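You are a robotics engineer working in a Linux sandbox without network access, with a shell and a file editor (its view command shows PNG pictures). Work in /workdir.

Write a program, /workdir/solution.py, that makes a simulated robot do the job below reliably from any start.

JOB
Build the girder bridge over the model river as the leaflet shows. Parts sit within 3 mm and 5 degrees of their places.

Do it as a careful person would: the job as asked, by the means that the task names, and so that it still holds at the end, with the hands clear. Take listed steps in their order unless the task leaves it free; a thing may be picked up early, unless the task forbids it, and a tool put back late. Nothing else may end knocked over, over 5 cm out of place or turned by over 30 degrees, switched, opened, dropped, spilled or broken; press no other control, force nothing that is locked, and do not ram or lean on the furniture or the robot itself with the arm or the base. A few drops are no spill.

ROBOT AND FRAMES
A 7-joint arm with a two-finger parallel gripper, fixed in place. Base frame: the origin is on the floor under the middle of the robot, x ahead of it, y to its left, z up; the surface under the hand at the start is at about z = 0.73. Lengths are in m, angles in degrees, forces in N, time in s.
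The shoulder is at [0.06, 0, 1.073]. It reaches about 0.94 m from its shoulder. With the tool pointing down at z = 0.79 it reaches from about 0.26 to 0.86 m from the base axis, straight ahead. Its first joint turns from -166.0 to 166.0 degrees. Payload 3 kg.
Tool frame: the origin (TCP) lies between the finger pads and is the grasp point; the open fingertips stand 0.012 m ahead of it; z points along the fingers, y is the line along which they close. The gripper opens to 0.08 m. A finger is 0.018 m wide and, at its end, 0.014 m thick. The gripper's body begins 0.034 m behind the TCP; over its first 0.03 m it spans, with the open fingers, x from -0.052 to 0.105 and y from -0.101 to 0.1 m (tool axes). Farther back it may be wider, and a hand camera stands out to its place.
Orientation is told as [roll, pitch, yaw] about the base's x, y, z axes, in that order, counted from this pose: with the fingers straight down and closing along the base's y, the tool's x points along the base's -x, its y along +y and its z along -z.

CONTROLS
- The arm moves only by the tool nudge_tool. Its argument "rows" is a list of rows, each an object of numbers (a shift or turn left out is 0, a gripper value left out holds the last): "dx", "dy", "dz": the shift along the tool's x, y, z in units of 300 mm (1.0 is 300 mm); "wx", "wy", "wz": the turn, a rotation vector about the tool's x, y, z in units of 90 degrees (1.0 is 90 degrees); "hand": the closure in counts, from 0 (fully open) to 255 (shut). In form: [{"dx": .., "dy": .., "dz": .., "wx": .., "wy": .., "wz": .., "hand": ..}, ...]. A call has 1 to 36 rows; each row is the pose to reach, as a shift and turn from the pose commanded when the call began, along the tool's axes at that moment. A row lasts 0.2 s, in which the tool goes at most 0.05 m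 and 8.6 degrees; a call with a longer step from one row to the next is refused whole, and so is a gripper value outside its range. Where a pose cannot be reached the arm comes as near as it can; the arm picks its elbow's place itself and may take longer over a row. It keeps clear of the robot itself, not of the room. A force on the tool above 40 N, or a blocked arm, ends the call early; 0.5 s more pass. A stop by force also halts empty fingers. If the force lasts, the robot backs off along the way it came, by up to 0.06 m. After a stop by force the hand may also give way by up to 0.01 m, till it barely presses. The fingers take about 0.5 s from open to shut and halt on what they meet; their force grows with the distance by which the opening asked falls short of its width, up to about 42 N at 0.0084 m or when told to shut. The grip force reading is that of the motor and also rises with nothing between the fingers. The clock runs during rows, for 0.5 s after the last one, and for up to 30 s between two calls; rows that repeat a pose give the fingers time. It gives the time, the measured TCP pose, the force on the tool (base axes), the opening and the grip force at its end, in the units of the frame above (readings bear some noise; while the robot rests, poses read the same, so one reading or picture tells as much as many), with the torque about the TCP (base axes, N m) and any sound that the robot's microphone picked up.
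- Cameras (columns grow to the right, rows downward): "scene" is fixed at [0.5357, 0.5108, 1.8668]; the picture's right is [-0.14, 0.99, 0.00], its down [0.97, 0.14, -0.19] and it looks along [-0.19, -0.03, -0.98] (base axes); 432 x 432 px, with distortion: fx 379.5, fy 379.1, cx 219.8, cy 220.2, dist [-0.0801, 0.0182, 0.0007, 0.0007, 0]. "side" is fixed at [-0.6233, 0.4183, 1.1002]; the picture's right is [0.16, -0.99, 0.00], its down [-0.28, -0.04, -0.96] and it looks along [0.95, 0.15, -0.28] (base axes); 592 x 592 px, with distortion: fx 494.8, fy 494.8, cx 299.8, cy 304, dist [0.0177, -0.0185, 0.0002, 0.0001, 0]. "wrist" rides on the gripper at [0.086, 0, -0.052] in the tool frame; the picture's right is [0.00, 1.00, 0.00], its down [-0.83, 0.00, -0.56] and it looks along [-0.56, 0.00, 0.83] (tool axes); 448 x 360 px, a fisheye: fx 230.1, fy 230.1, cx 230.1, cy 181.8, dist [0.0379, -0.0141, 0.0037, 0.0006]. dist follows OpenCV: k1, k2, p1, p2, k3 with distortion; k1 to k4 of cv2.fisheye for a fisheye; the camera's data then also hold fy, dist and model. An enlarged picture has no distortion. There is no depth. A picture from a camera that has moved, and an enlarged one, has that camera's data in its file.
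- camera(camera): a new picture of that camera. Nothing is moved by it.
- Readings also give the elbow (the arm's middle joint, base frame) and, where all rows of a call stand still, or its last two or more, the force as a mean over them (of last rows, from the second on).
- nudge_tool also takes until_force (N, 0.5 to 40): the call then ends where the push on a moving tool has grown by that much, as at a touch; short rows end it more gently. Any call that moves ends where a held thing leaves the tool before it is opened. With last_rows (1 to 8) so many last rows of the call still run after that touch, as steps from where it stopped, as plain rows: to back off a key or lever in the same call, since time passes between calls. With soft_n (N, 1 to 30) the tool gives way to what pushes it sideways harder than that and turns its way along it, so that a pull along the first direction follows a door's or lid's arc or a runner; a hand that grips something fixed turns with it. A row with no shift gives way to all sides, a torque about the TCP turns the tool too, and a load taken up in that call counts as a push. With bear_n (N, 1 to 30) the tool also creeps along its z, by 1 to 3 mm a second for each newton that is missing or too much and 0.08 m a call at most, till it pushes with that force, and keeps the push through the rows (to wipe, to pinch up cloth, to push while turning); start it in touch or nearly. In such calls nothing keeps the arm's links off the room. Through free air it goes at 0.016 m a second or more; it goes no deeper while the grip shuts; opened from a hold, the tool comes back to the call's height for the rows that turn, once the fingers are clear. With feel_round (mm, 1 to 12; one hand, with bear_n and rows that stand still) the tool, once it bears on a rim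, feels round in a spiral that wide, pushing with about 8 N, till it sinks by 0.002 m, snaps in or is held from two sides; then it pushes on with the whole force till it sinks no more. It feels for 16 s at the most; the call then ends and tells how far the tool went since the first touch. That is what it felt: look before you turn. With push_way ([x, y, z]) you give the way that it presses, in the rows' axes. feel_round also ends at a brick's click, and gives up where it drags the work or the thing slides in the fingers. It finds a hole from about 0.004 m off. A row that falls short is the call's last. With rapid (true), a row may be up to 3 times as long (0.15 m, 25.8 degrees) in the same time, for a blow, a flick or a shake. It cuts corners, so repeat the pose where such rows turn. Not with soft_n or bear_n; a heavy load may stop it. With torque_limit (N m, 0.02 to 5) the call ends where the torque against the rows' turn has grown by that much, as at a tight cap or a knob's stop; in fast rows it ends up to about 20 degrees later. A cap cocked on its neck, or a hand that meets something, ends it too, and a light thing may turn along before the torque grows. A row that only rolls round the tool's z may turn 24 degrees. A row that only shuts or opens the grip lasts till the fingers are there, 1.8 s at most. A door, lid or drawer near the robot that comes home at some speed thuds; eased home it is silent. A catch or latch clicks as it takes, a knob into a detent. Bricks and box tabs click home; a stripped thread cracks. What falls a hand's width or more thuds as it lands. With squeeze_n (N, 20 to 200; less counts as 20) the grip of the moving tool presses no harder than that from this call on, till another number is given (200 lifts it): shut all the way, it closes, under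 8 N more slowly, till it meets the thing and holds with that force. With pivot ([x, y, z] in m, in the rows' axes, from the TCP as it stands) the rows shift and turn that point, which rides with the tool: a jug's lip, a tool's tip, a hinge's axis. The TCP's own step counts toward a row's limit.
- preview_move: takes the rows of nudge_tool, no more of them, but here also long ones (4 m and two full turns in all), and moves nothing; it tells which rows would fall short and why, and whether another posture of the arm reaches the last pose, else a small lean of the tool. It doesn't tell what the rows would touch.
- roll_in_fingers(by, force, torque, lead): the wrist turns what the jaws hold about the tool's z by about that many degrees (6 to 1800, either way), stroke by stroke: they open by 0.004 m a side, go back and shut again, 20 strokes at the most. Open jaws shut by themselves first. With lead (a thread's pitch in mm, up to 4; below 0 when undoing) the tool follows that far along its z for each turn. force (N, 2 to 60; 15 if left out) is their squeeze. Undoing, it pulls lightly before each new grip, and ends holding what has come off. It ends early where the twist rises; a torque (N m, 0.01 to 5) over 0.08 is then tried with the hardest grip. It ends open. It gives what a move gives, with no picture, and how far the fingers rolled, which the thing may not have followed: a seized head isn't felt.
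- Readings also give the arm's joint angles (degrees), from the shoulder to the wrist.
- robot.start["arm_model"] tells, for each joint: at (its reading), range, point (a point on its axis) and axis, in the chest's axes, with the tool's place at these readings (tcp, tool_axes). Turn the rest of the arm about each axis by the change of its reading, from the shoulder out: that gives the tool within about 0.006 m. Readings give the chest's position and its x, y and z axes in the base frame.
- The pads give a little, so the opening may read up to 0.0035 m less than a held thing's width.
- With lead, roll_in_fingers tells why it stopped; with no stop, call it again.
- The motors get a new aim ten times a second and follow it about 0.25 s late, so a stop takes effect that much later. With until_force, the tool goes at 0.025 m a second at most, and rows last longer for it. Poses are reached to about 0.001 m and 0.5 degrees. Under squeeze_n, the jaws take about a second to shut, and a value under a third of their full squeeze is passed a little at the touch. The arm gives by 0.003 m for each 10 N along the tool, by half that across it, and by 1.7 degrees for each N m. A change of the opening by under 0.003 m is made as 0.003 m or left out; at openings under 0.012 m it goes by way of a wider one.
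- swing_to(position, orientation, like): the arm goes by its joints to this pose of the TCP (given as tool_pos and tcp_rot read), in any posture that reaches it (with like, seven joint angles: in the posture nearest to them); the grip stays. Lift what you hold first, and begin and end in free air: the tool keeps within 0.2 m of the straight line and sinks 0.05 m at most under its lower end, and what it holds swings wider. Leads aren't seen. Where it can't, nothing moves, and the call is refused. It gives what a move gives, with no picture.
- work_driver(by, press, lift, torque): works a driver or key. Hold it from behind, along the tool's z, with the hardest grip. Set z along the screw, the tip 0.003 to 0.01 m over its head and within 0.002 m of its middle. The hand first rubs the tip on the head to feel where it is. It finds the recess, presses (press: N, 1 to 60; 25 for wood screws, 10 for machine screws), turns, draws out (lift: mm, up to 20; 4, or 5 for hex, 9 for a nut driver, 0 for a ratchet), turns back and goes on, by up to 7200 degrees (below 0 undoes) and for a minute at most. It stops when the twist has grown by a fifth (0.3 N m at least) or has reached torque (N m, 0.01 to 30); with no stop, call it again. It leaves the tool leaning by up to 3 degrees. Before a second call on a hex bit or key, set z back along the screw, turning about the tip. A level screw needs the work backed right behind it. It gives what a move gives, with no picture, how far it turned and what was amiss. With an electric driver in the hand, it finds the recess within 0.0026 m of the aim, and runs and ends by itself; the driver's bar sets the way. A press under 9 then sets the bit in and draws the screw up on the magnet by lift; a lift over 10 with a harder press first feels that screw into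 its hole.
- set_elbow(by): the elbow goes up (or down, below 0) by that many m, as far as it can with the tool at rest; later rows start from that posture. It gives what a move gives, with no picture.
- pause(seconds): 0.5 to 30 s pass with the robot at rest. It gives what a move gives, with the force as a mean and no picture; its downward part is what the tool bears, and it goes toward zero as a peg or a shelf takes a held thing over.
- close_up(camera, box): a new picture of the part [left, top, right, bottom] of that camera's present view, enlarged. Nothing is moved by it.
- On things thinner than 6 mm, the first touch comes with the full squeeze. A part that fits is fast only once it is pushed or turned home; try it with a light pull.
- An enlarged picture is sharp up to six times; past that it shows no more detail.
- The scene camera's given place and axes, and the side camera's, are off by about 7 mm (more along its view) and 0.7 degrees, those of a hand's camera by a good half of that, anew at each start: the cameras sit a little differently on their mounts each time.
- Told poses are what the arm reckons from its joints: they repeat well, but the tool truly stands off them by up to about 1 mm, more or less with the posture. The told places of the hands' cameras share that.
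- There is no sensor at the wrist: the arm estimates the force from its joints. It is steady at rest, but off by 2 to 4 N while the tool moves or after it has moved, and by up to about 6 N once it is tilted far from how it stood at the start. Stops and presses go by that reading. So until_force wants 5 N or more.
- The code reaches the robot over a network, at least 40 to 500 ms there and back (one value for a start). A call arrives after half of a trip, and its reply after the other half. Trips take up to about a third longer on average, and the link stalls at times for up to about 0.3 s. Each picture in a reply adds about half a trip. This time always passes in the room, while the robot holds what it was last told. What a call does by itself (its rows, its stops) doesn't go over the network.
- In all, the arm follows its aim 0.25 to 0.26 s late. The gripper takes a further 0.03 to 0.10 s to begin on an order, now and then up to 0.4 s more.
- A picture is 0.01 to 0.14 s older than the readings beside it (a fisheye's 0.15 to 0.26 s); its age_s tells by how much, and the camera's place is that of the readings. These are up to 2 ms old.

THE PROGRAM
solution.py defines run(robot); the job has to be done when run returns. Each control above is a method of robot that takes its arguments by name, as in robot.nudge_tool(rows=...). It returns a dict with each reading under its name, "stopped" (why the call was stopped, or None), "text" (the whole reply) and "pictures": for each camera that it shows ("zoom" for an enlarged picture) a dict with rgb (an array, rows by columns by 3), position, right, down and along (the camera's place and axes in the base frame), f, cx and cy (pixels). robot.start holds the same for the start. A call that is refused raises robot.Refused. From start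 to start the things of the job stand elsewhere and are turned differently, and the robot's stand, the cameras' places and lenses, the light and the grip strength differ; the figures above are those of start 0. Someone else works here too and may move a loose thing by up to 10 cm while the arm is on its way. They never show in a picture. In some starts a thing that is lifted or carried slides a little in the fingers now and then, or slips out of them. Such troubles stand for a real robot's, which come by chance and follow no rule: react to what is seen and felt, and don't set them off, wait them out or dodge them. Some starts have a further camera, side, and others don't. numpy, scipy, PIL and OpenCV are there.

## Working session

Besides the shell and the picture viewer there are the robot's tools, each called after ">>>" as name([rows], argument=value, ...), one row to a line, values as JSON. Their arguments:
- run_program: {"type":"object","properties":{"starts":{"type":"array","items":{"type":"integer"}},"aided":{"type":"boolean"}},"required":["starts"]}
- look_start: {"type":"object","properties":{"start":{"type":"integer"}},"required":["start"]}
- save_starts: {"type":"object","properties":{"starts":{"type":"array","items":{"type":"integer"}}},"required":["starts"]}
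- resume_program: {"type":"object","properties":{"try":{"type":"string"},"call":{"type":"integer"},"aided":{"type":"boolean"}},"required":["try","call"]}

Start 0 reads:
t: 0.0
tool_pos: [0.3777, 0.4132, 1.0398]
tcp_rot: [0.0, -0.1, 0.2]
wrist_force: [0.0, 0.0, 0.0]
torque: [0.0, 0.0, 0.0]
width: 0.08
finger_force: 0.0
joint angles: [52.0, -2.5, 0.5, 126.4, -0.1, 56.0, 52.3]
elbow: [0.1021, 0.0538, 1.3921]
chest position: [0.0001, -0.0, 1.073]
chest axes: [[1.0, 0.0, 0.0], [0.0, 1.0, 0.0], [0.0, 0.0, 1.0]]
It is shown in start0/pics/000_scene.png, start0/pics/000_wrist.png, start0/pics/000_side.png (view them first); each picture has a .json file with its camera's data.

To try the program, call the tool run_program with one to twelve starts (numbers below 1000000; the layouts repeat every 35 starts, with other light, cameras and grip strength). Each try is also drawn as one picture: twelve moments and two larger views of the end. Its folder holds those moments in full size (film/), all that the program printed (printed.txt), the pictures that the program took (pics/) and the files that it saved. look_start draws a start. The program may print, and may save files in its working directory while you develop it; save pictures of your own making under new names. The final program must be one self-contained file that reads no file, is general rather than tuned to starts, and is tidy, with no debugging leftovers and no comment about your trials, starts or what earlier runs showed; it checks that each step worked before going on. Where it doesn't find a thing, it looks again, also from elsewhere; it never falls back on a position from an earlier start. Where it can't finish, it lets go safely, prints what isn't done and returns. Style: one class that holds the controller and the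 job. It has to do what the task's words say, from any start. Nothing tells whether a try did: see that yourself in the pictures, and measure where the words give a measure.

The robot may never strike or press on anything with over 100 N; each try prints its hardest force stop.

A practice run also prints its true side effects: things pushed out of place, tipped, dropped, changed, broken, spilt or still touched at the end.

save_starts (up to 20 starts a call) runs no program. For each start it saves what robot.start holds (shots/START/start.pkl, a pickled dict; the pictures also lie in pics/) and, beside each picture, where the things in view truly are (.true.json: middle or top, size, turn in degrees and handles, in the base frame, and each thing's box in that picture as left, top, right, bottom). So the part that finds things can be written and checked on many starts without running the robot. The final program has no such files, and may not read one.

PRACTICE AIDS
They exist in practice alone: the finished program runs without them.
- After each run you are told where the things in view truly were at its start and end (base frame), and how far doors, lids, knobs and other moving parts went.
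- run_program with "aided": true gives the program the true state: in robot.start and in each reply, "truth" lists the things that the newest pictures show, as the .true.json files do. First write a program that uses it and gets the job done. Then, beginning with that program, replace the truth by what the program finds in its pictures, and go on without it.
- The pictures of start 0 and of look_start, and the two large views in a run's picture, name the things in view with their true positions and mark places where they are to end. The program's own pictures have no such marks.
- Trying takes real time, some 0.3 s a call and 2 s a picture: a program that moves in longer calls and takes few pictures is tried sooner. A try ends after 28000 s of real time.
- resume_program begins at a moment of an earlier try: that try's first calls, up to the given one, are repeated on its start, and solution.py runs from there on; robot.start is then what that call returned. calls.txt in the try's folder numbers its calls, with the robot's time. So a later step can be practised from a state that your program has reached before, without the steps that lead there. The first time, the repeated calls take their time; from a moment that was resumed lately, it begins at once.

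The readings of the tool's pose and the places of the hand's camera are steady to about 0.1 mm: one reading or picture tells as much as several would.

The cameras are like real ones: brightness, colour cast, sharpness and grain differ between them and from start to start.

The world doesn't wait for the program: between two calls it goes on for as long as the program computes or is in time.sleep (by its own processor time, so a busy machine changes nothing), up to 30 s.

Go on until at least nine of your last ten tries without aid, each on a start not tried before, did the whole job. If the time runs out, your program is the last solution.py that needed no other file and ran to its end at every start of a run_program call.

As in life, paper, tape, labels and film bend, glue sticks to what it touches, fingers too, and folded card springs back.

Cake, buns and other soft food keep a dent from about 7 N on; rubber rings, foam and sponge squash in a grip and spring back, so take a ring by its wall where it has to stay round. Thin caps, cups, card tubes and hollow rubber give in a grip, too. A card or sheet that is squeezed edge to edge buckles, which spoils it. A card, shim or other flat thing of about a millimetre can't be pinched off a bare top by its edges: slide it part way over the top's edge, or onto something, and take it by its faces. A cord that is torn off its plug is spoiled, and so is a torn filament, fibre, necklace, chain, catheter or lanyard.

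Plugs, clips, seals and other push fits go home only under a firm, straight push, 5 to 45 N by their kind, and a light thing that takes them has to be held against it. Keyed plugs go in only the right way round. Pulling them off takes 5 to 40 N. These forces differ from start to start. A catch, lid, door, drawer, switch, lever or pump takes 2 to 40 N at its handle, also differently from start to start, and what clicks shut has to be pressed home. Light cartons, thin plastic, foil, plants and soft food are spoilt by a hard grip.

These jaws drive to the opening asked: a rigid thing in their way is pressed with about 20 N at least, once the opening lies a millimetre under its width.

```bash
cd /workdir; ls -laR . | head -50; for f in start0/pics/*.json; do echo $f; cat $f; echo; done
```

```text
.:
total 16
drwxr-xr-x  4 agent agent 4096 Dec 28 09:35 .
drwxr-xr-x 22 root  root  4096 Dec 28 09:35 ..
drwxr-xr-x  2 agent agent 4096 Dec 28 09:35 pics
drwxr-xr-x  3 agent agent 4096 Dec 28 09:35 start0

./pics:
total 8
drwxr-xr-x 2 agent agent 4096 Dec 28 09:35 .
drwxr-xr-x 4 agent agent 4096 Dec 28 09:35 ..

./start0:
total 12
drwxr-xr-x 3 agent agent 4096 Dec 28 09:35 .
drwxr-xr-x 4 agent agent 4096 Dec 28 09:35 ..
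drwxr-xr-x 2 agent agent 4096 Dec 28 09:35 pics

./start0/pics:
total 1248
drwxr-xr-x 2 agent agent   4096 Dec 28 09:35 .
drwxr-xr-x 3 agent agent   4096 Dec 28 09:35 ..
-rw-r--r-- 1 agent agent    276 Jan  1  1970 000_scene.json
-rw-r--r-- 1 agent agent 367884 Jan  1  1970 000_scene.png
-rw-r--r-- 1 agent agent    277 Jan  1  1970 000_side.json
-rw-r--r-- 1 agent agent 585627 Jan  1  1970 000_side.png
-rw-r--r-- 1 agent agent    272 Jan  1  1970 000_wrist.json
-rw-r--r-- 1 agent agent 300409 Jan  1  1970 000_wrist.png
start0/pics/000_scene.json
{"position": [0.5357, 0.5108, 1.8668], "right": [-0.1393, 0.9902, 0.0], "down": [0.9721, 0.1368, -0.1905], "along": [-0.1886, -0.0265, -0.9817], "f": 379.5, "cx": 219.8, "cy": 220.2, "fy": 379.1, "dist": [-0.0801, 0.0182, 0.0007, 0.0007, 0], "model": "radial", "age_s": 0.086}
start0/pics/000_side.json
{"position": [-0.6233, 0.4183, 1.1002], "right": [0.1561, -0.9877, 0.0], "down": [-0.2788, -0.0441, -0.9593], "along": [0.9476, 0.1498, -0.2823], "f": 494.8, "cx": 299.8, "cy": 304.0, "fy": 494.8, "dist": [0.0177, -0.0185, 0.0002, 0.0001, 0], "model": "radial", "age_s": 0.044}
start0/pics/000_wrist.json
{"position": [0.2918, 0.4125, 1.0922], "right": [-0.0036, 1.0, -0.0004], "down": [0.8267, 0.0032, 0.5626], "along": [0.5626, 0.0018, -0.8267], "f": 230.1, "cx": 230.1, "cy": 181.8, "fy": 230.1, "dist": [0.0379, -0.0141, 0.0037, 0.0006], "model": "fisheye", "age_s": 0.259}
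```

View /workdir/start0/pics/000_scene.png

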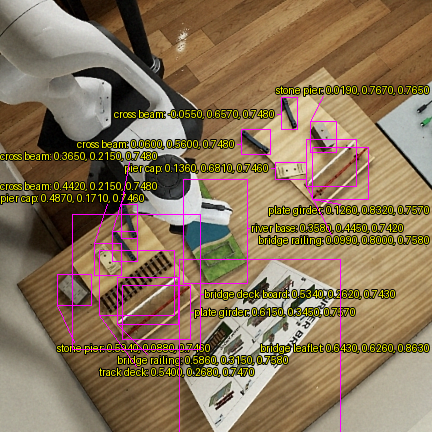

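View /workdir/start0/pics/000_wrist.png

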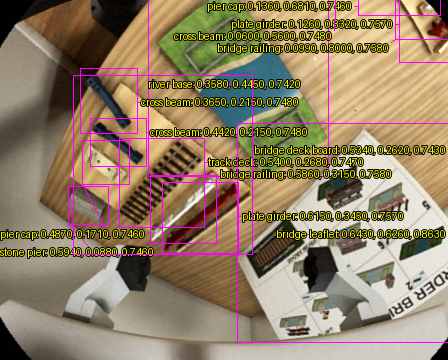

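View /workdir/start0/pics/000_side.png

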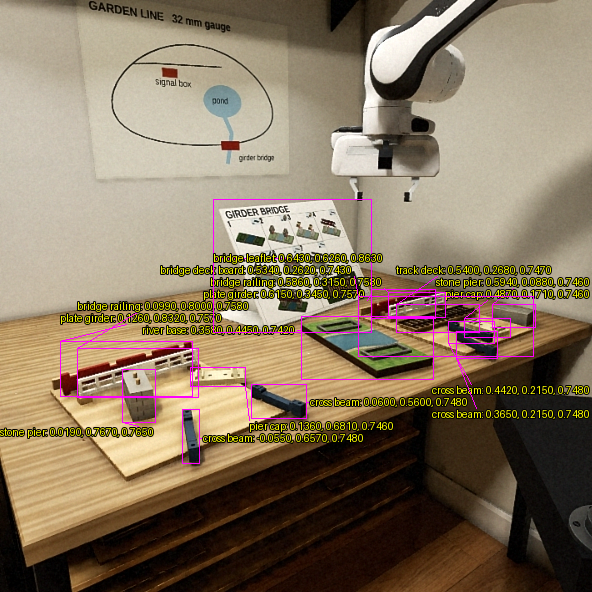

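>>> save_starts(starts=[0,1,2,3,4,5,6,7,8,9,10,11,12,13,14,15,16,17,18,19])

```text
shots/0: start.pkl, pics/000_scene.true.json, pics/000_wrist.true.json, pics/000_side.true.json
shots/1: start.pkl, pics/000_scene.true.json, pics/000_wrist.true.json, pics/000_side.true.json
shots/2: start.pkl, pics/000_scene.true.json, pics/000_wrist.true.json, pics/000_side.true.json
shots/3: start.pkl, pics/000_scene.true.json, pics/000_wrist.true.json, pics/000_side.true.json
shots/4: start.pkl, pics/000_scene.true.json, pics/000_wrist.true.json, pics/000_side.true.json
shots/5: start.pkl, pics/000_scene.true.json, pics/000_wrist.true.json, pics/000_side.true.json
shots/6: start.pkl, pics/000_scene.true.json, pics/000_wrist.true.json, pics/000_side.true.json
shots/7: start.pkl, pics/000_scene.true.json, pics/000_wrist.true.json, pics/000_side.true.json
shots/8: start.pkl, pics/000_scene.true.json, pics/000_wrist.true.json, pics/000_side.true.json
shots/9: start.pkl, pics/000_scene.true.json, pics/000_wrist.true.json, pics/000_side.true.json
shots/10: start.pkl, pics/000_scene.true.json, pics/000_wrist.true.json, pics/000_side.true.json
shots/11: start.pkl, pics/000_scene.true.json, pics/000_wrist.true.json, pics/000_side.true.json
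shots/12: start.pkl, pics/000_scene.true.json, pics/000_wrist.true.json, pics/000_side.true.json
shots/13: start.pkl, pics/000_scene.true.json, pics/000_wrist.true.json, pics/000_side.true.json
shots/14: start.pkl, pics/000_scene.true.json, pics/000_wrist.true.json, pics/000_side.true.json
shots/15: start.pkl, pics/000_scene.true.json, pics/000_wrist.true.json, pics/000_side.true.json
shots/16: start.pkl, pics/000_scene.true.json, pics/000_wrist.true.json, pics/000_side.true.json
shots/17: start.pkl, pics/000_scene.true.json, pics/000_wrist.true.json, pics/000_side.true.json
shots/18: start.pkl, pics/000_scene.true.json, pics/000_wrist.true.json, pics/000_side.true.json
shots/19: start.pkl, pics/000_scene.true.json, pics/000_wrist.true.json, pics/000_side.true.json
```

```bash
cd /workdir; nproc; free -g; python3 -c "import numpy, scipy, cv2, PIL; print(numpy.__version__, scipy.__version__, cv2.__version__, PIL.__version__)"; python3 --version; pip list 2>/dev/null | head -50
```

```text
2
               total        used        free      shared  buff/cache   available
Mem:               3           0           3           0           0           3
Swap:              0           0           0
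2.3.5 1.16.1 4.12.0 12.3.0
Python 3.13.15
```

```bash
cd /workdir; ls -R shots/0; for f in shots/0/pics/*.true.json; do echo $f; cat $f; echo; done; python3 -c "
import pickle
s=pickle.load(open('shots/0/start.pkl','rb'))
for k,v in s.items():
    if k=='pictures':
        for c,p in v.items(): print(c,{a:(b if a!='rgb' else b.shape) for a,b in p.items()})
    else: print(k,':',v)
"
```

```text
shots/0:
pics
start.pkl

shots/0/pics:
000_scene.json
000_scene.png
000_scene.true.json
000_side.json
000_side.png
000_side.true.json
000_wrist.json
000_wrist.png
000_wrist.true.json
shots/0/pics/000_scene.true.json
{"time_s": 0.0, "things": [{"name": "river base", "centre": [0.358, 0.445, 0.742], "size": [0.29, 0.13, 0.024], "yaw": 37.0, "tilt": 0, "foot_top_z": [0.73, 0.754], "box": [183, 179, 247, 283]}, {"name": "stone pier", "centre": [0.019, 0.767, 0.765], "size": [0.032, 0.08, 0.055], "yaw": -54.0, "tilt": 0, "foot_top_z": [0.738, 0.793], "box": [310, 121, 336, 152]}, {"name": "pier cap", "centre": [0.136, 0.681, 0.746], "size": [0.038, 0.09, 0.017], "yaw": -162.0, "tilt": 0, "foot_top_z": [0.738, 0.755], "box": [275, 162, 306, 179]}, {"name": "plate girder", "centre": [0.126, 0.832, 0.757], "size": [0.23, 0.006, 0.038], "yaw": -40.0, "tilt": 0, "foot_top_z": [0.738, 0.776], "box": [312, 147, 368, 199]}, {"name": "cross beam", "centre": [-0.055, 0.657, 0.748], "size": [0.012, 0.104, 0.02], "yaw": -64.0, "tilt": 0, "foot_top_z": [0.738, 0.758], "box": [281, 97, 297, 129]}, {"name": "cross beam", "centre": [0.06, 0.56, 0.748], "size": [0.012, 0.104, 0.02], "yaw": -31.0, "tilt": 0, "foot_top_z": [0.738, 0.758], "box": [241, 129, 270, 154]}, {"name": "bridge railing", "centre": [0.099, 0.8, 0.758], "size": [0.204, 0.006, 0.038], "yaw": -40.0, "tilt": 0, "foot_top_z": [0.739,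 0.777], "box": [306, 139, 356, 186]}, {"name": "stone pier", "centre": [0.594, 0.088, 0.746], "size": [0.032, 0.08, 0.055], "yaw": 146.0, "tilt": 90, "foot_top_z": [0.73, 0.762], "box": [57, 274, 91, 305]}, {"name": "pier cap", "centre": [0.487, 0.171, 0.746], "size": [0.038, 0.09, 0.017], "yaw": -44.0, "tilt": 0, "foot_top_z": [0.738, 0.755], "box": [94, 243, 121, 275]}, {"name": "plate girder", "centre": [0.615, 0.345, 0.757], "size": [0.23, 0.006, 0.038], "yaw": -44.0, "tilt": 0, "foot_top_z": [0.738, 0.776], "box": [122, 285, 190, 339]}, {"name": "cross beam", "centre": [0.442, 0.215, 0.748], "size": [0.012, 0.104, 0.02], "yaw": -44.0, "tilt": 0, "foot_top_z": [0.738, 0.758], "box": [112, 231, 137, 261]}, {"name": "cross beam", "centre": [0.365, 0.215, 0.748], "size": [0.012, 0.104, 0.02], "yaw": -60.0, "tilt": 0, "foot_top_z": [0.738, 0.758], "box": [121, 204, 137, 238]}, {"name": "bridge railing", "centre": [0.586, 0.315, 0.758], "size": [0.204, 0.006, 0.038], "yaw": -44.0, "tilt": 0, "foot_top_z": [0.739, 0.777], "box": [117, 277, 178, 324]}, {"name": "track deck", "centre": [0.54, 0.268, 0.747], "size": [0.23, 0.058, 0.018], "yaw": -44.0, "tilt": 0, "foot_top_z": [0.738, 0.755], "box": [99, 250, 174, 315]}, {"name": "bridge deck board", "centre": [0.534, 0.262, 0.743], "size": [0.25, 0.31, 0.026], "yaw": -44.0, "tilt": 0, "foot_top_z": [0.73, 0.756], "box": [72, 214, 200, 349]}, {"name": "bridge leaflet", "centre": [0.643, 0.626, 0.863], "size": [0.42, 0.193, 0.265], "yaw": -33.0, "tilt": 0, "foot_top_z": [0.73, 0.995], "box": [179, 259, 340, 441]}]}
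shots/0/pics/000_side.true.json
{"time_s": 0.0, "things": [{"name": "river base", "centre": [0.358, 0.445, 0.742], "size": [0.29, 0.13, 0.024], "yaw": 37.0, "tilt": 0, "foot_top_z": [0.73, 0.754], "box": [301, 316, 433, 379]}, {"name": "stone pier", "centre": [0.019, 0.767, 0.765], "size": [0.032, 0.08, 0.055], "yaw": -54.0, "tilt": 0, "foot_top_z": [0.738, 0.793], "box": [122, 369, 155, 422]}, {"name": "pier cap", "centre": [0.136, 0.681, 0.746], "size": [0.038, 0.09, 0.017], "yaw": -162.0, "tilt": 0, "foot_top_z": [0.738, 0.755], "box": [190, 367, 245, 386]}, {"name": "plate girder", "centre": [0.126, 0.832, 0.757], "size": [0.23, 0.006, 0.038], "yaw": -40.0, "tilt": 0, "foot_top_z": [0.738, 0.776], "box": [60, 341, 192, 396]}, {"name": "cross beam", "centre": [-0.055, 0.657, 0.748], "size": [0.012, 0.104, 0.02], "yaw": -64.0, "tilt": 0, "foot_top_z": [0.738, 0.758], "box": [182, 409, 199, 463]}, {"name": "cross beam", "centre": [0.06, 0.56, 0.748], "size": [0.012, 0.104, 0.02], "yaw": -31.0, "tilt": 0, "foot_top_z": [0.738, 0.758], "box": [251, 384, 306, 418]}, {"name": "bridge railing", "centre": [0.099, 0.8, 0.758], "size": [0.204, 0.006, 0.038], "yaw": -40.0, "tilt": 0, "foot_top_z": [0.739, 0.777], "box": [77, 348, 198, 397]}, {"name": "stone pier", "centre": [0.594, 0.088, 0.746], "size": [0.032, 0.08, 0.055], "yaw": 146.0, "tilt": 90, "foot_top_z": [0.73, 0.762], "box": [492, 304, 535, 327]}, {"name": "pier cap", "centre": [0.487, 0.171, 0.746], "size": [0.038, 0.09, 0.017], "yaw": -44.0, "tilt": 0, "foot_top_z": [0.738, 0.755], "box": [464, 318, 510, 337]}, {"name": "plate girder", "centre": [0.615, 0.345, 0.757], "size": [0.23, 0.006, 0.038], "yaw": -44.0, "tilt": 0, "foot_top_z": [0.738, 0.776], "box": [371, 289, 435, 318]}, {"name": "cross beam", "centre": [0.442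, 0.215, 0.748], "size": [0.012, 0.104, 0.02], "yaw": -44.0, "tilt": 0, "foot_top_z": [0.738, 0.758], "box": [448, 321, 494, 343]}, {"name": "cross beam", "centre": [0.365, 0.215, 0.748], "size": [0.012, 0.104, 0.02], "yaw": -60.0, "tilt": 0, "foot_top_z": [0.738, 0.758], "box": [456, 331, 497, 358]}, {"name": "bridge railing", "centre": [0.586, 0.315, 0.758], "size": [0.204, 0.006, 0.038], "yaw": -44.0, "tilt": 0, "foot_top_z": [0.739, 0.777], "box": [388, 292, 445, 317]}, {"name": "track deck", "centre": [0.54, 0.268, 0.747], "size": [0.23, 0.058, 0.018], "yaw": -44.0, "tilt": 0, "foot_top_z": [0.738, 0.755], "box": [396, 304, 479, 332]}, {"name": "bridge deck board", "centre": [0.534, 0.262, 0.743], "size": [0.25, 0.31, 0.026], "yaw": -44.0, "tilt": 0, "foot_top_z": [0.73, 0.756], "box": [358, 296, 533, 356]}, {"name": "bridge leaflet", "centre": [0.643, 0.626, 0.863], "size": [0.42, 0.193, 0.265], "yaw": -33.0, "tilt": 0, "foot_top_z": [0.73, 0.995], "box": [213, 199, 371, 332]}]}
shots/0/pics/000_wrist.true.json
{"time_s": 0.0, "things": [{"name": "river base", "centre": [0.358, 0.445, 0.742], "size": [0.29, 0.13, 0.024], "yaw": 37.0, "tilt": 0, "foot_top_z": [0.73, 0.754], "box": [148, -9, 328, 176]}, {"name": "stone pier", "centre": [0.019, 0.767, 0.765], "size": [0.032, 0.08, 0.055], "yaw": -54.0, "tilt": 0, "foot_top_z": [0.738, 0.793]}, {"name": "pier cap", "centre": [0.136, 0.681, 0.746], "size": [0.038, 0.09, 0.017], "yaw": -162.0, "tilt": 0, "foot_top_z": [0.738, 0.755], "box": [358, -56, 440, 15]}, {"name": "plate girder", "centre": [0.126, 0.832, 0.757], "size": [0.23, 0.006, 0.038], "yaw": -40.0, "tilt": 0, "foot_top_z": [0.738, 0.776], "box": [399, -31, 483, 62]}, {"name": "cross beam", "centre": [-0.055, 0.657, 0.748], "size": [0.012, 0.104, 0.02], "yaw":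 -64.0, "tilt": 0, "foot_top_z": [0.738, 0.758]}, {"name": "cross beam", "centre": [0.06, 0.56, 0.748], "size": [0.012, 0.104, 0.02], "yaw": -31.0, "tilt": 0, "foot_top_z": [0.738, 0.758], "box": [338, -74, 371, -55]}, {"name": "bridge railing", "centre": [0.099, 0.8, 0.758], "size": [0.204, 0.006, 0.038], "yaw": -40.0, "tilt": 0, "foot_top_z": [0.739, 0.777], "box": [395, -46, 475, 39]}, {"name": "stone pier", "centre": [0.594, 0.088, 0.746], "size": [0.032, 0.08, 0.055], "yaw": 146.0, "tilt": 90, "foot_top_z": [0.73, 0.762], "box": [68, 186, 108, 224]}, {"name": "pier cap", "centre": [0.487, 0.171, 0.746], "size": [0.038, 0.09, 0.017], "yaw": -44.0, "tilt": 0, "foot_top_z": [0.738, 0.755], "box": [82, 140, 129, 184]}, {"name": "plate girder", "centre": [0.615, 0.345, 0.757], "size": [0.23, 0.006, 0.038], "yaw": -44.0, "tilt": 0, "foot_top_z": [0.738, 0.776], "box": [162, 182, 238, 253]}, {"name": "cross beam", "centre": [0.442, 0.215, 0.748], "size": [0.012, 0.104, 0.02], "yaw": -44.0, "tilt": 0, "foot_top_z": [0.738, 0.758], "box": [90, 118, 146, 166]}, {"name": "cross beam", "centre": [0.365, 0.215, 0.748], "size": [0.012, 0.104, 0.02], "yaw": -60.0, "tilt": 0, "foot_top_z": [0.738, 0.758], "box": [80, 68, 137, 133]}, {"name": "bridge railing", "centre": [0.586, 0.315, 0.758], "size": [0.204, 0.006, 0.038], "yaw": -44.0, "tilt": 0, "foot_top_z": [0.739, 0.777], "box": [150, 175, 216, 243]}, {"name": "track deck", "centre": [0.54, 0.268, 0.747], "size": [0.23, 0.058, 0.018], "yaw": -44.0, "tilt": 0, "foot_top_z": [0.738, 0.755], "box": [119, 138, 204, 227]}, {"name": "bridge deck board", "centre": [0.534, 0.262, 0.743], "size": [0.25, 0.31, 0.026], "yaw": -44.0, "tilt": 0, "foot_top_z": [0.73, 0.756], "box": [73, 75, 252, 254]}, {"name": "bridge leaflet", "centre": [0.643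, 0.626, 0.863], "size": [0.42, 0.193, 0.265], "yaw": -33.0, "tilt": 0, "foot_top_z": [0.73, 0.995], "box": [237, 123, 483, 342]}]}
stopped : None
text : t: 0.0
tool_pos: [0.3777, 0.4132, 1.0398]
tcp_rot: [0.0, -0.1, 0.2]
wrist_force: [0.0, 0.0, 0.0]
torque: [0.0, 0.0, 0.0]
width: 0.08
finger_force: 0.0
joint angles: [52.0, -2.5, 0.5, 126.4, -0.1, 56.0, 52.3]
elbow: [0.1021, 0.0538, 1.3921]
chest position: [0.0001, -0.0, 1.073]
chest axes: [[1.0, 0.0, 0.0], [0.0, 1.0, 0.0], [0.0, 0.0, 1.0]]
t : 0.0
tool_pos : [0.3777, 0.4132, 1.0398]
tcp_rot : [0.0, -0.1, 0.2]
wrist_force : [0.0, 0.0, 0.0]
torque : [0.0, 0.0, 0.0]
width : 0.08
finger_force : 0.0
joint angles : [52.0, -2.5, 0.5, 126.4, -0.1, 56.0, 52.3]
elbow : [0.1021, 0.0538, 1.3921]
chest position : [0.0001, -0.0, 1.073]
chest axes : [[1.0, 0.0, 0.0], [0.0, 1.0, 0.0], [0.0, 0.0, 1.0]]
scene {'position': array([0.5357, 0.5108, 1.8668]), 'right': array([-0.1393,  0.9902,  0.    ]), 'down': array([ 0.9721,  0.1368, -0.1905]), 'along': array([-0.1886, -0.0265, -0.9817]), 'f': 379.5, 'cx': 219.8, 'cy': 220.2, 'fy': 379.1, 'dist': array([-0.0801,  0.0182,  0.0007,  0.0007,  0.    ]), 'model': 'radial', 'age_s': 0.086, 'rgb': (432, 432, 3)}
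wrist {'position': array([0.2918, 0.4125, 1.0922]), 'right': array([-3.6e-03,  1.0e+00, -4.0e-04]), 'down': array([0.8267, 0.0032, 0.5626]), 'along': array([ 0.5626,  0.0018, -0.8267]), 'f': 230.1, 'cx': 230.1, 'cy': 181.8, 'fy': 230.1, 'dist': array([ 0.0379, -0.0141,  0.0037,  0.0006]), 'model': 'fisheye', 'age_s': 0.259, 'rgb': (360, 448, 3)}
side {'position': array([-0.6233,  0.4183,  1.1002]), 'right': array([ 0.1561, -0.9877,  0.    ]), 'down': array([-0.2788, -0.0441, -0.9593]), 'along': array([ 0.9476,  0.1498, -0.2823]), 'f': 494.8, 'cx': 299.8, 'cy': 304.0, 'fy': 494.8, 'dist': array([ 0.0177, -0.0185,  0.0002,  0.0001,  0.    ]), 'model': 'radial', 'age_s': 0.044, 'rgb': (592, 592, 3)}
arm_model : {'at': [52.02, -2.55, 0.46, 126.44, -0.08, 56.04, 52.35], 'range': [[-164.0, 164.0], [-99.0, 99.0], [-164.0, 164.0], [6.0, 174.0], [-164.0, 164.0], [-33.0, 179.0], [-209.0, 119.0]], 'point': [[0.06, 0.0, 0.0], [0.06, 0.0, 0.0], [0.0514, -0.0111, 0.3157], [0.1016, 0.0543, 0.3194], [0.3238, 0.3436, 0.1737], [0.3238, 0.3436, 0.1737], [0.3775, 0.4134, 0.0668]], 'axis': [[0.0, 0.0, 1.0], [-0.7882, 0.6154, 0.0], [-0.0274, -0.035, 0.999], [-0.7931, 0.6091, -0.0004], [0.5058, 0.6582, -0.5576], [-0.7935, 0.6085, -0.0015], [0.0019, 0.0001, -1.0]], 'slides': [False, False, False, False, False, False, False], 'tcp': [0.3777, 0.4134, -0.0332], 'tool_axes': [[-1.0, -0.003, -0.0019], [-0.003, 1.0, 0.0001], [0.0019, 0.0001, -1.0]]}
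```

>>> save_starts(starts=[20,21,22,23,24,25,26,27,28,29,30,31,32,33,34])

```text
shots/20: start.pkl, pics/000_scene.true.json, pics/000_wrist.true.json, pics/000_side.true.json
shots/21: start.pkl, pics/000_scene.true.json, pics/000_wrist.true.json, pics/000_side.true.json
shots/22: start.pkl, pics/000_scene.true.json, pics/000_wrist.true.json, pics/000_side.true.json
shots/23: start.pkl, pics/000_scene.true.json, pics/000_wrist.true.json, pics/000_side.true.json
shots/24: start.pkl, pics/000_scene.true.json, pics/000_wrist.true.json, pics/000_side.true.json
shots/25: start.pkl, pics/000_scene.true.json, pics/000_wrist.true.json, pics/000_side.true.json
shots/26: start.pkl, pics/000_scene.true.json, pics/000_wrist.true.json, pics/000_side.true.json
shots/27: start.pkl, pics/000_scene.true.json, pics/000_wrist.true.json, pics/000_side.true.json
shots/28: start.pkl, pics/000_scene.true.json, pics/000_wrist.true.json, pics/000_side.true.json
shots/29: start.pkl, pics/000_scene.true.json, pics/000_wrist.true.json, pics/000_side.true.json
shots/30: start.pkl, pics/000_scene.true.json, pics/000_wrist.true.json, pics/000_side.true.json
shots/31: start.pkl, pics/000_scene.true.json, pics/000_wrist.true.json, pics/000_side.true.json
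shots/32: start.pkl, pics/000_scene.true.json, pics/000_wrist.true.json, pics/000_side.true.json
shots/33: start.pkl, pics/000_scene.true.json, pics/000_wrist.true.json, pics/000_side.true.json
shots/34: start.pkl, pics/000_scene.true.json, pics/000_wrist.true.json, pics/000_side.true.json
```

```bash
cd /workdir; mkdir -p tmp; cat > tmp/mont.py <<'E'
import pickle, numpy as np, cv2, sys
def load(i): return pickle.load(open(f'/workdir/shots/{i}/start.pkl','rb'))
for cam in ['scene']:
  for k in range(3):
    ims=[]
    for i in range(k*12,min(35,k*12+12)):
        im=load(i)['pictures'][cam]['rgb'].copy()
        im=cv2.resize(im,(432,432))
        cv2.putText(im,str(i),(5,25),0,0.8,(255,255,0),2)
        ims.append(im)
    while len(ims)<12: ims.append(np.zeros_like(ims[0]))
    M=np.vstack([np.hstack(ims[j*4:j*4+4]) for j in range(3)])
    cv2.imwrite(f'/workdir/tmp/m_{cam}{k}.png',M[:,:,::-1])
for i in range(35):
    s=load(i)
    print(i,s['tool_pos'],s['tcp_rot'],{c:(p['rgb'].shape[:2],np.round(p['position'],2).tolist(),p['f']) for c,p in s['pictures'].items()})
E
python3 tmp/mont.py
```

```text
0 [0.3777, 0.4132, 1.0398] [0.0, -0.1, 0.2] {'scene': ((432, 432), [0.54, 0.51, 1.87], 379.5), 'wrist': ((360, 448), [0.29, 0.41, 1.09], 230.1), 'side': ((592, 592), [-0.62, 0.42, 1.1], 494.8)}
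1 [0.0133, 0.465, 0.9884] [0.0, 0.0, 0.0] {'scene': ((432, 432), [0.22, 0.33, 1.82], 379.3), 'wrist': ((360, 448), [-0.07, 0.47, 1.04], 230.1), 'side': ((592, 592), [-0.37, 0.91, 1.06], 706.6)}
2 [0.3873, 0.3883, 1.057] [0.0, 0.0, 0.1] {'scene': ((432, 432), [0.38, 0.07, 2.17], 516.8), 'wrist': ((360, 448), [0.3, 0.39, 1.11], 230.1), 'side': ((592, 592), [-0.67, 0.84, 1.4], 806.9)}
3 [0.2898, 0.3888, 0.9789] [0.0, 0.0, 0.0] {'scene': ((432, 432), [0.5, 0.61, 1.86], 373.3), 'wrist': ((360, 448), [0.2, 0.39, 1.03], 230.1), 'side': ((592, 592), [-0.46, 0.45, 1.2], 523.0)}
4 [0.0851, 0.4382, 0.9907] [0.0, 0.0, 0.0] {'scene': ((432, 432), [0.09, 0.28, 1.8], 384.2), 'wrist': ((360, 448), [-0.0, 0.44, 1.04], 230.1), 'side': ((592, 592), [-0.52, 1.23, 1.38], 806.9)}
5 [0.3751, 0.4152, 1.0285] [0.0, 0.0, 0.0] {'scene': ((432, 432), [0.14, 0.42, 1.8], 413.8), 'wrist': ((360, 448), [0.29, 0.42, 1.08], 230.1), 'side': ((592, 592), [-0.85, 0.44, 1.21], 774.6)}
6 [0.0734, 0.4541, 1.0014] [0.0, 0.0, 0.1] {'scene': ((432, 432), [0.19, 0.28, 1.84], 366.5), 'wrist': ((360, 448), [-0.01, 0.45, 1.05], 230.1), 'side': ((592, 592), [-0.43, 0.95, 1.12], 705.1)}
7 [0.0696, 0.4919, 1.0609] [0.0, 0.0, 0.1] {'scene': ((432, 432), [0.14, 0.54, 1.79], 369.8), 'wrist': ((360, 448), [-0.02, 0.49, 1.11], 230.1), 'side': ((592, 592), [-0.35, 0.84, 1.07], 684.1)}
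8 [0.3862, 0.3428, 1.0191] [0.0, 0.0, 0.0] {'scene': ((432, 432), [0.4, 0.57, 1.8], 391.7), 'wrist': ((360, 448), [0.3, 0.34, 1.07], 230.1), 'side': ((592, 592), [-0.42, 0.94, 1.27], 687.1)}
9 [0.0672, 0.5122, 1.0021] [0.0, 0.1, 0.0] {'scene': ((432, 432), [0.29, 0.12, 1.77], 375.2), 'wrist': ((360, 448), [-0.02, 0.51, 1.05], 230.1), 'side': ((592, 592), [-0.72, 0.81, 1.25], 806.9)}
10 [0.5092, 0.2329, 0.9913] [0.0, 0.0, -0.1] {'scene': ((432, 432), [0.4, 0.24, 2.22], 467.8), 'wrist': ((360, 448), [0.42, 0.23, 1.04], 230.1), 'side': ((592, 592), [-0.37, 0.88, 1.24], 686.9)}
11 [0.4486, 0.1642, 0.995] [0.0, 0.0, 0.0] {'scene': ((432, 432), [0.56, 0.37, 2.23], 515.0), 'wrist': ((360, 448), [0.36, 0.16, 1.05], 230.1), 'side': ((592, 592), [-0.53, 0.37, 1.15], 563.9)}
12 [0.3794, 0.3028, 1.0349] [0.1, 0.0, 0.0] {'scene': ((432, 432), [0.2, 0.27, 1.8], 415.4), 'wrist': ((360, 448), [0.29, 0.3, 1.09], 230.1), 'side': ((592, 592), [-0.36, 0.77, 1.22], 667.0)}
13 [0.4785, 0.0793, 1.0478] [0.0, 0.0, 0.0] {'scene': ((432, 432), [0.81, 0.21, 1.83], 352.4), 'wrist': ((360, 448), [0.39, 0.08, 1.1], 230.1), 'side': ((592, 592), [-0.18, 1.07, 1.3], 806.9)}
14 [0.0035, 0.5296, 0.9929] [0.0, 0.0, 0.0] {'scene': ((432, 432), [0.09, 0.57, 1.85], 369.5), 'wrist': ((360, 448), [-0.08, 0.53, 1.05], 230.1), 'side': ((592, 592), [-0.2, 1.19, 1.2], 623.5)}
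15 [0.0571, 0.5459, 0.9842] [0.0, 0.0, 0.0] {'scene': ((432, 432), [0.13, 0.28, 1.82], 383.3), 'wrist': ((360, 448), [-0.03, 0.55, 1.04], 230.1), 'side': ((592, 592), [-0.59, 0.72, 1.09], 620.0)}
16 [0.4298, 0.2606, 1.0568] [0.0, 0.1, 0.0] {'scene': ((432, 432), [0.69, 0.18, 1.85], 354.1), 'wrist': ((360, 448), [0.34, 0.26, 1.11], 230.1), 'side': ((592, 592), [0.16, 0.93, 1.13], 693.5)}
17 [0.4577, 0.1057, 1.0039] [0.0, 0.0, 0.0] {'scene': ((432, 432), [0.34, 0.6, 1.88], 347.5), 'wrist': ((360, 448), [0.37, 0.11, 1.06], 230.1), 'side': ((592, 592), [-0.8, 0.45, 1.35], 750.8)}
18 [0.2557, 0.4216, 1.0226] [0.0, 0.0, 0.0] {'scene': ((432, 432), [0.24, 0.3, 1.84], 361.9), 'wrist': ((360, 448), [0.17, 0.42, 1.07], 230.1), 'side': ((592, 592), [-0.38, 0.99, 1.11], 698.3)}
19 [0.4119, 0.256, 1.0739] [0.0, 0.0, 0.0] {'scene': ((432, 432), [0.1, 0.2, 2.19], 491.2), 'wrist': ((360, 448), [0.33, 0.26, 1.13], 230.1), 'side': ((592, 592), [-0.51, 0.61, 1.08], 619.2)}
20 [0.3936, 0.2838, 0.9944] [0.0, 0.0, 0.0] {'scene': ((432, 432), [0.5, 0.56, 1.85], 363.2), 'wrist': ((360, 448), [0.31, 0.28, 1.05], 230.1), 'side': ((592, 592), [-0.65, 0.47, 1.3], 521.7)}
21 [0.0084, 0.4018, 1.0731] [0.0, 0.0, 0.0] {'scene': ((432, 432), [-0.03, 0.38, 1.82], 387.6), 'wrist': ((360, 448), [-0.08, 0.4, 1.13], 230.1), 'side': ((592, 592), [-0.54, 0.83, 1.12], 625.8)}
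22 [0.5063, 0.0748, 1.0787] [0.0, 0.0, 0.0] {'scene': ((432, 432), [0.25, 0.33, 1.84], 364.8), 'wrist': ((360, 448), [0.42, 0.08, 1.13], 230.1), 'side': ((592, 592), [-0.81, 0.81, 1.29], 806.9)}
23 [0.251, 0.4974, 0.9915] [0.0, 0.0, 0.0] {'scene': ((432, 432), [0.14, 0.64, 1.82], 356.0), 'wrist': ((360, 448), [0.16, 0.5, 1.04], 230.1), 'side': ((592, 592), [-0.31, 1.04, 1.07], 751.4)}
24 [0.3706, 0.1557, 1.0592] [0.0, 0.0, 0.0] {'scene': ((432, 432), [0.55, 0.52, 1.85], 371.8), 'wrist': ((360, 448), [0.28, 0.16, 1.11], 230.1), 'side': ((592, 592), [-0.41, 0.65, 1.11], 565.2)}
25 [0.4263, 0.3303, 1.0645] [0.0, 0.0, 0.0] {'scene': ((432, 432), [0.48, 0.56, 1.85], 386.2), 'wrist': ((360, 448), [0.34, 0.33, 1.12], 230.1), 'side': ((592, 592), [-0.43, 0.72, 1.13], 644.4)}
26 [0.4732, -0.1046, 1.0246] [0.0, 0.0, 0.1] {'scene': ((432, 432), [0.35, -0.14, 1.76], 378.8), 'wrist': ((360, 448), [0.39, -0.1, 1.08], 230.1), 'side': ((592, 592), [0.04, 0.69, 1.08], 560.0)}
27 [0.4148, 0.2656, 0.9964] [0.1, 0.0, 0.0] {'scene': ((432, 432), [0.27, -0.04, 2.12], 504.8), 'wrist': ((360, 448), [0.33, 0.27, 1.05], 230.1), 'side': ((592, 592), [-0.57, 0.6, 1.25], 572.2)}
28 [0.4678, 0.1282, 1.0138] [0.0, 0.0, 0.0] {'scene': ((432, 432), [0.1, 0.47, 1.81], 389.5), 'wrist': ((360, 448), [0.38, 0.13, 1.07], 230.1), 'side': ((592, 592), [-0.45, 0.81, 1.09], 733.1)}
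29 [0.246, 0.4184, 0.9755] [0.0, 0.0, 0.0] {'scene': ((432, 432), [0.11, 0.32, 2.18], 524.6), 'wrist': ((360, 448), [0.16, 0.42, 1.03], 230.1), 'side': ((592, 592), [-1.12, 0.77, 1.45], 806.9)}
30 [0.2082, 0.4243, 1.0022] [0.0, 0.0, 0.1] {'scene': ((432, 432), [0.35, 0.57, 1.8], 407.9), 'wrist': ((360, 448), [0.12, 0.42, 1.05], 230.1), 'side': ((592, 592), [-0.56, 0.51, 1.11], 598.6)}
31 [0.4091, 0.284, 1.0186] [-0.1, 0.0, 0.0] {'scene': ((432, 432), [0.37, 0.2, 1.82], 396.7), 'wrist': ((360, 448), [0.32, 0.28, 1.07], 230.1), 'side': ((592, 592), [-0.46, 0.54, 1.16], 572.1)}
32 [0.3965, 0.28, 1.0297] [0.0, 0.0, 0.0] {'scene': ((432, 432), [0.46, 0.46, 1.87], 361.5), 'wrist': ((360, 448), [0.31, 0.28, 1.08], 230.1), 'side': ((592, 592), [-0.73, 1.13, 1.2], 806.9)}
33 [0.048, 0.3957, 1.0469] [0.0, 0.0, 0.0] {'scene': ((432, 432), [0.21, 0.02, 1.79], 389.8), 'wrist': ((360, 448), [-0.04, 0.4, 1.1], 230.1), 'side': ((592, 592), [-0.57, 0.41, 1.07], 558.9)}
34 [0.3605, 0.4282, 1.0256] [0.0, 0.0, 0.1] {'scene': ((432, 432), [0.63, 0.52, 1.93], 394.7), 'wrist': ((360, 448), [0.27, 0.43, 1.08], 230.1), 'side': ((592, 592), [-0.48, 0.45, 1.13], 586.9)}
```

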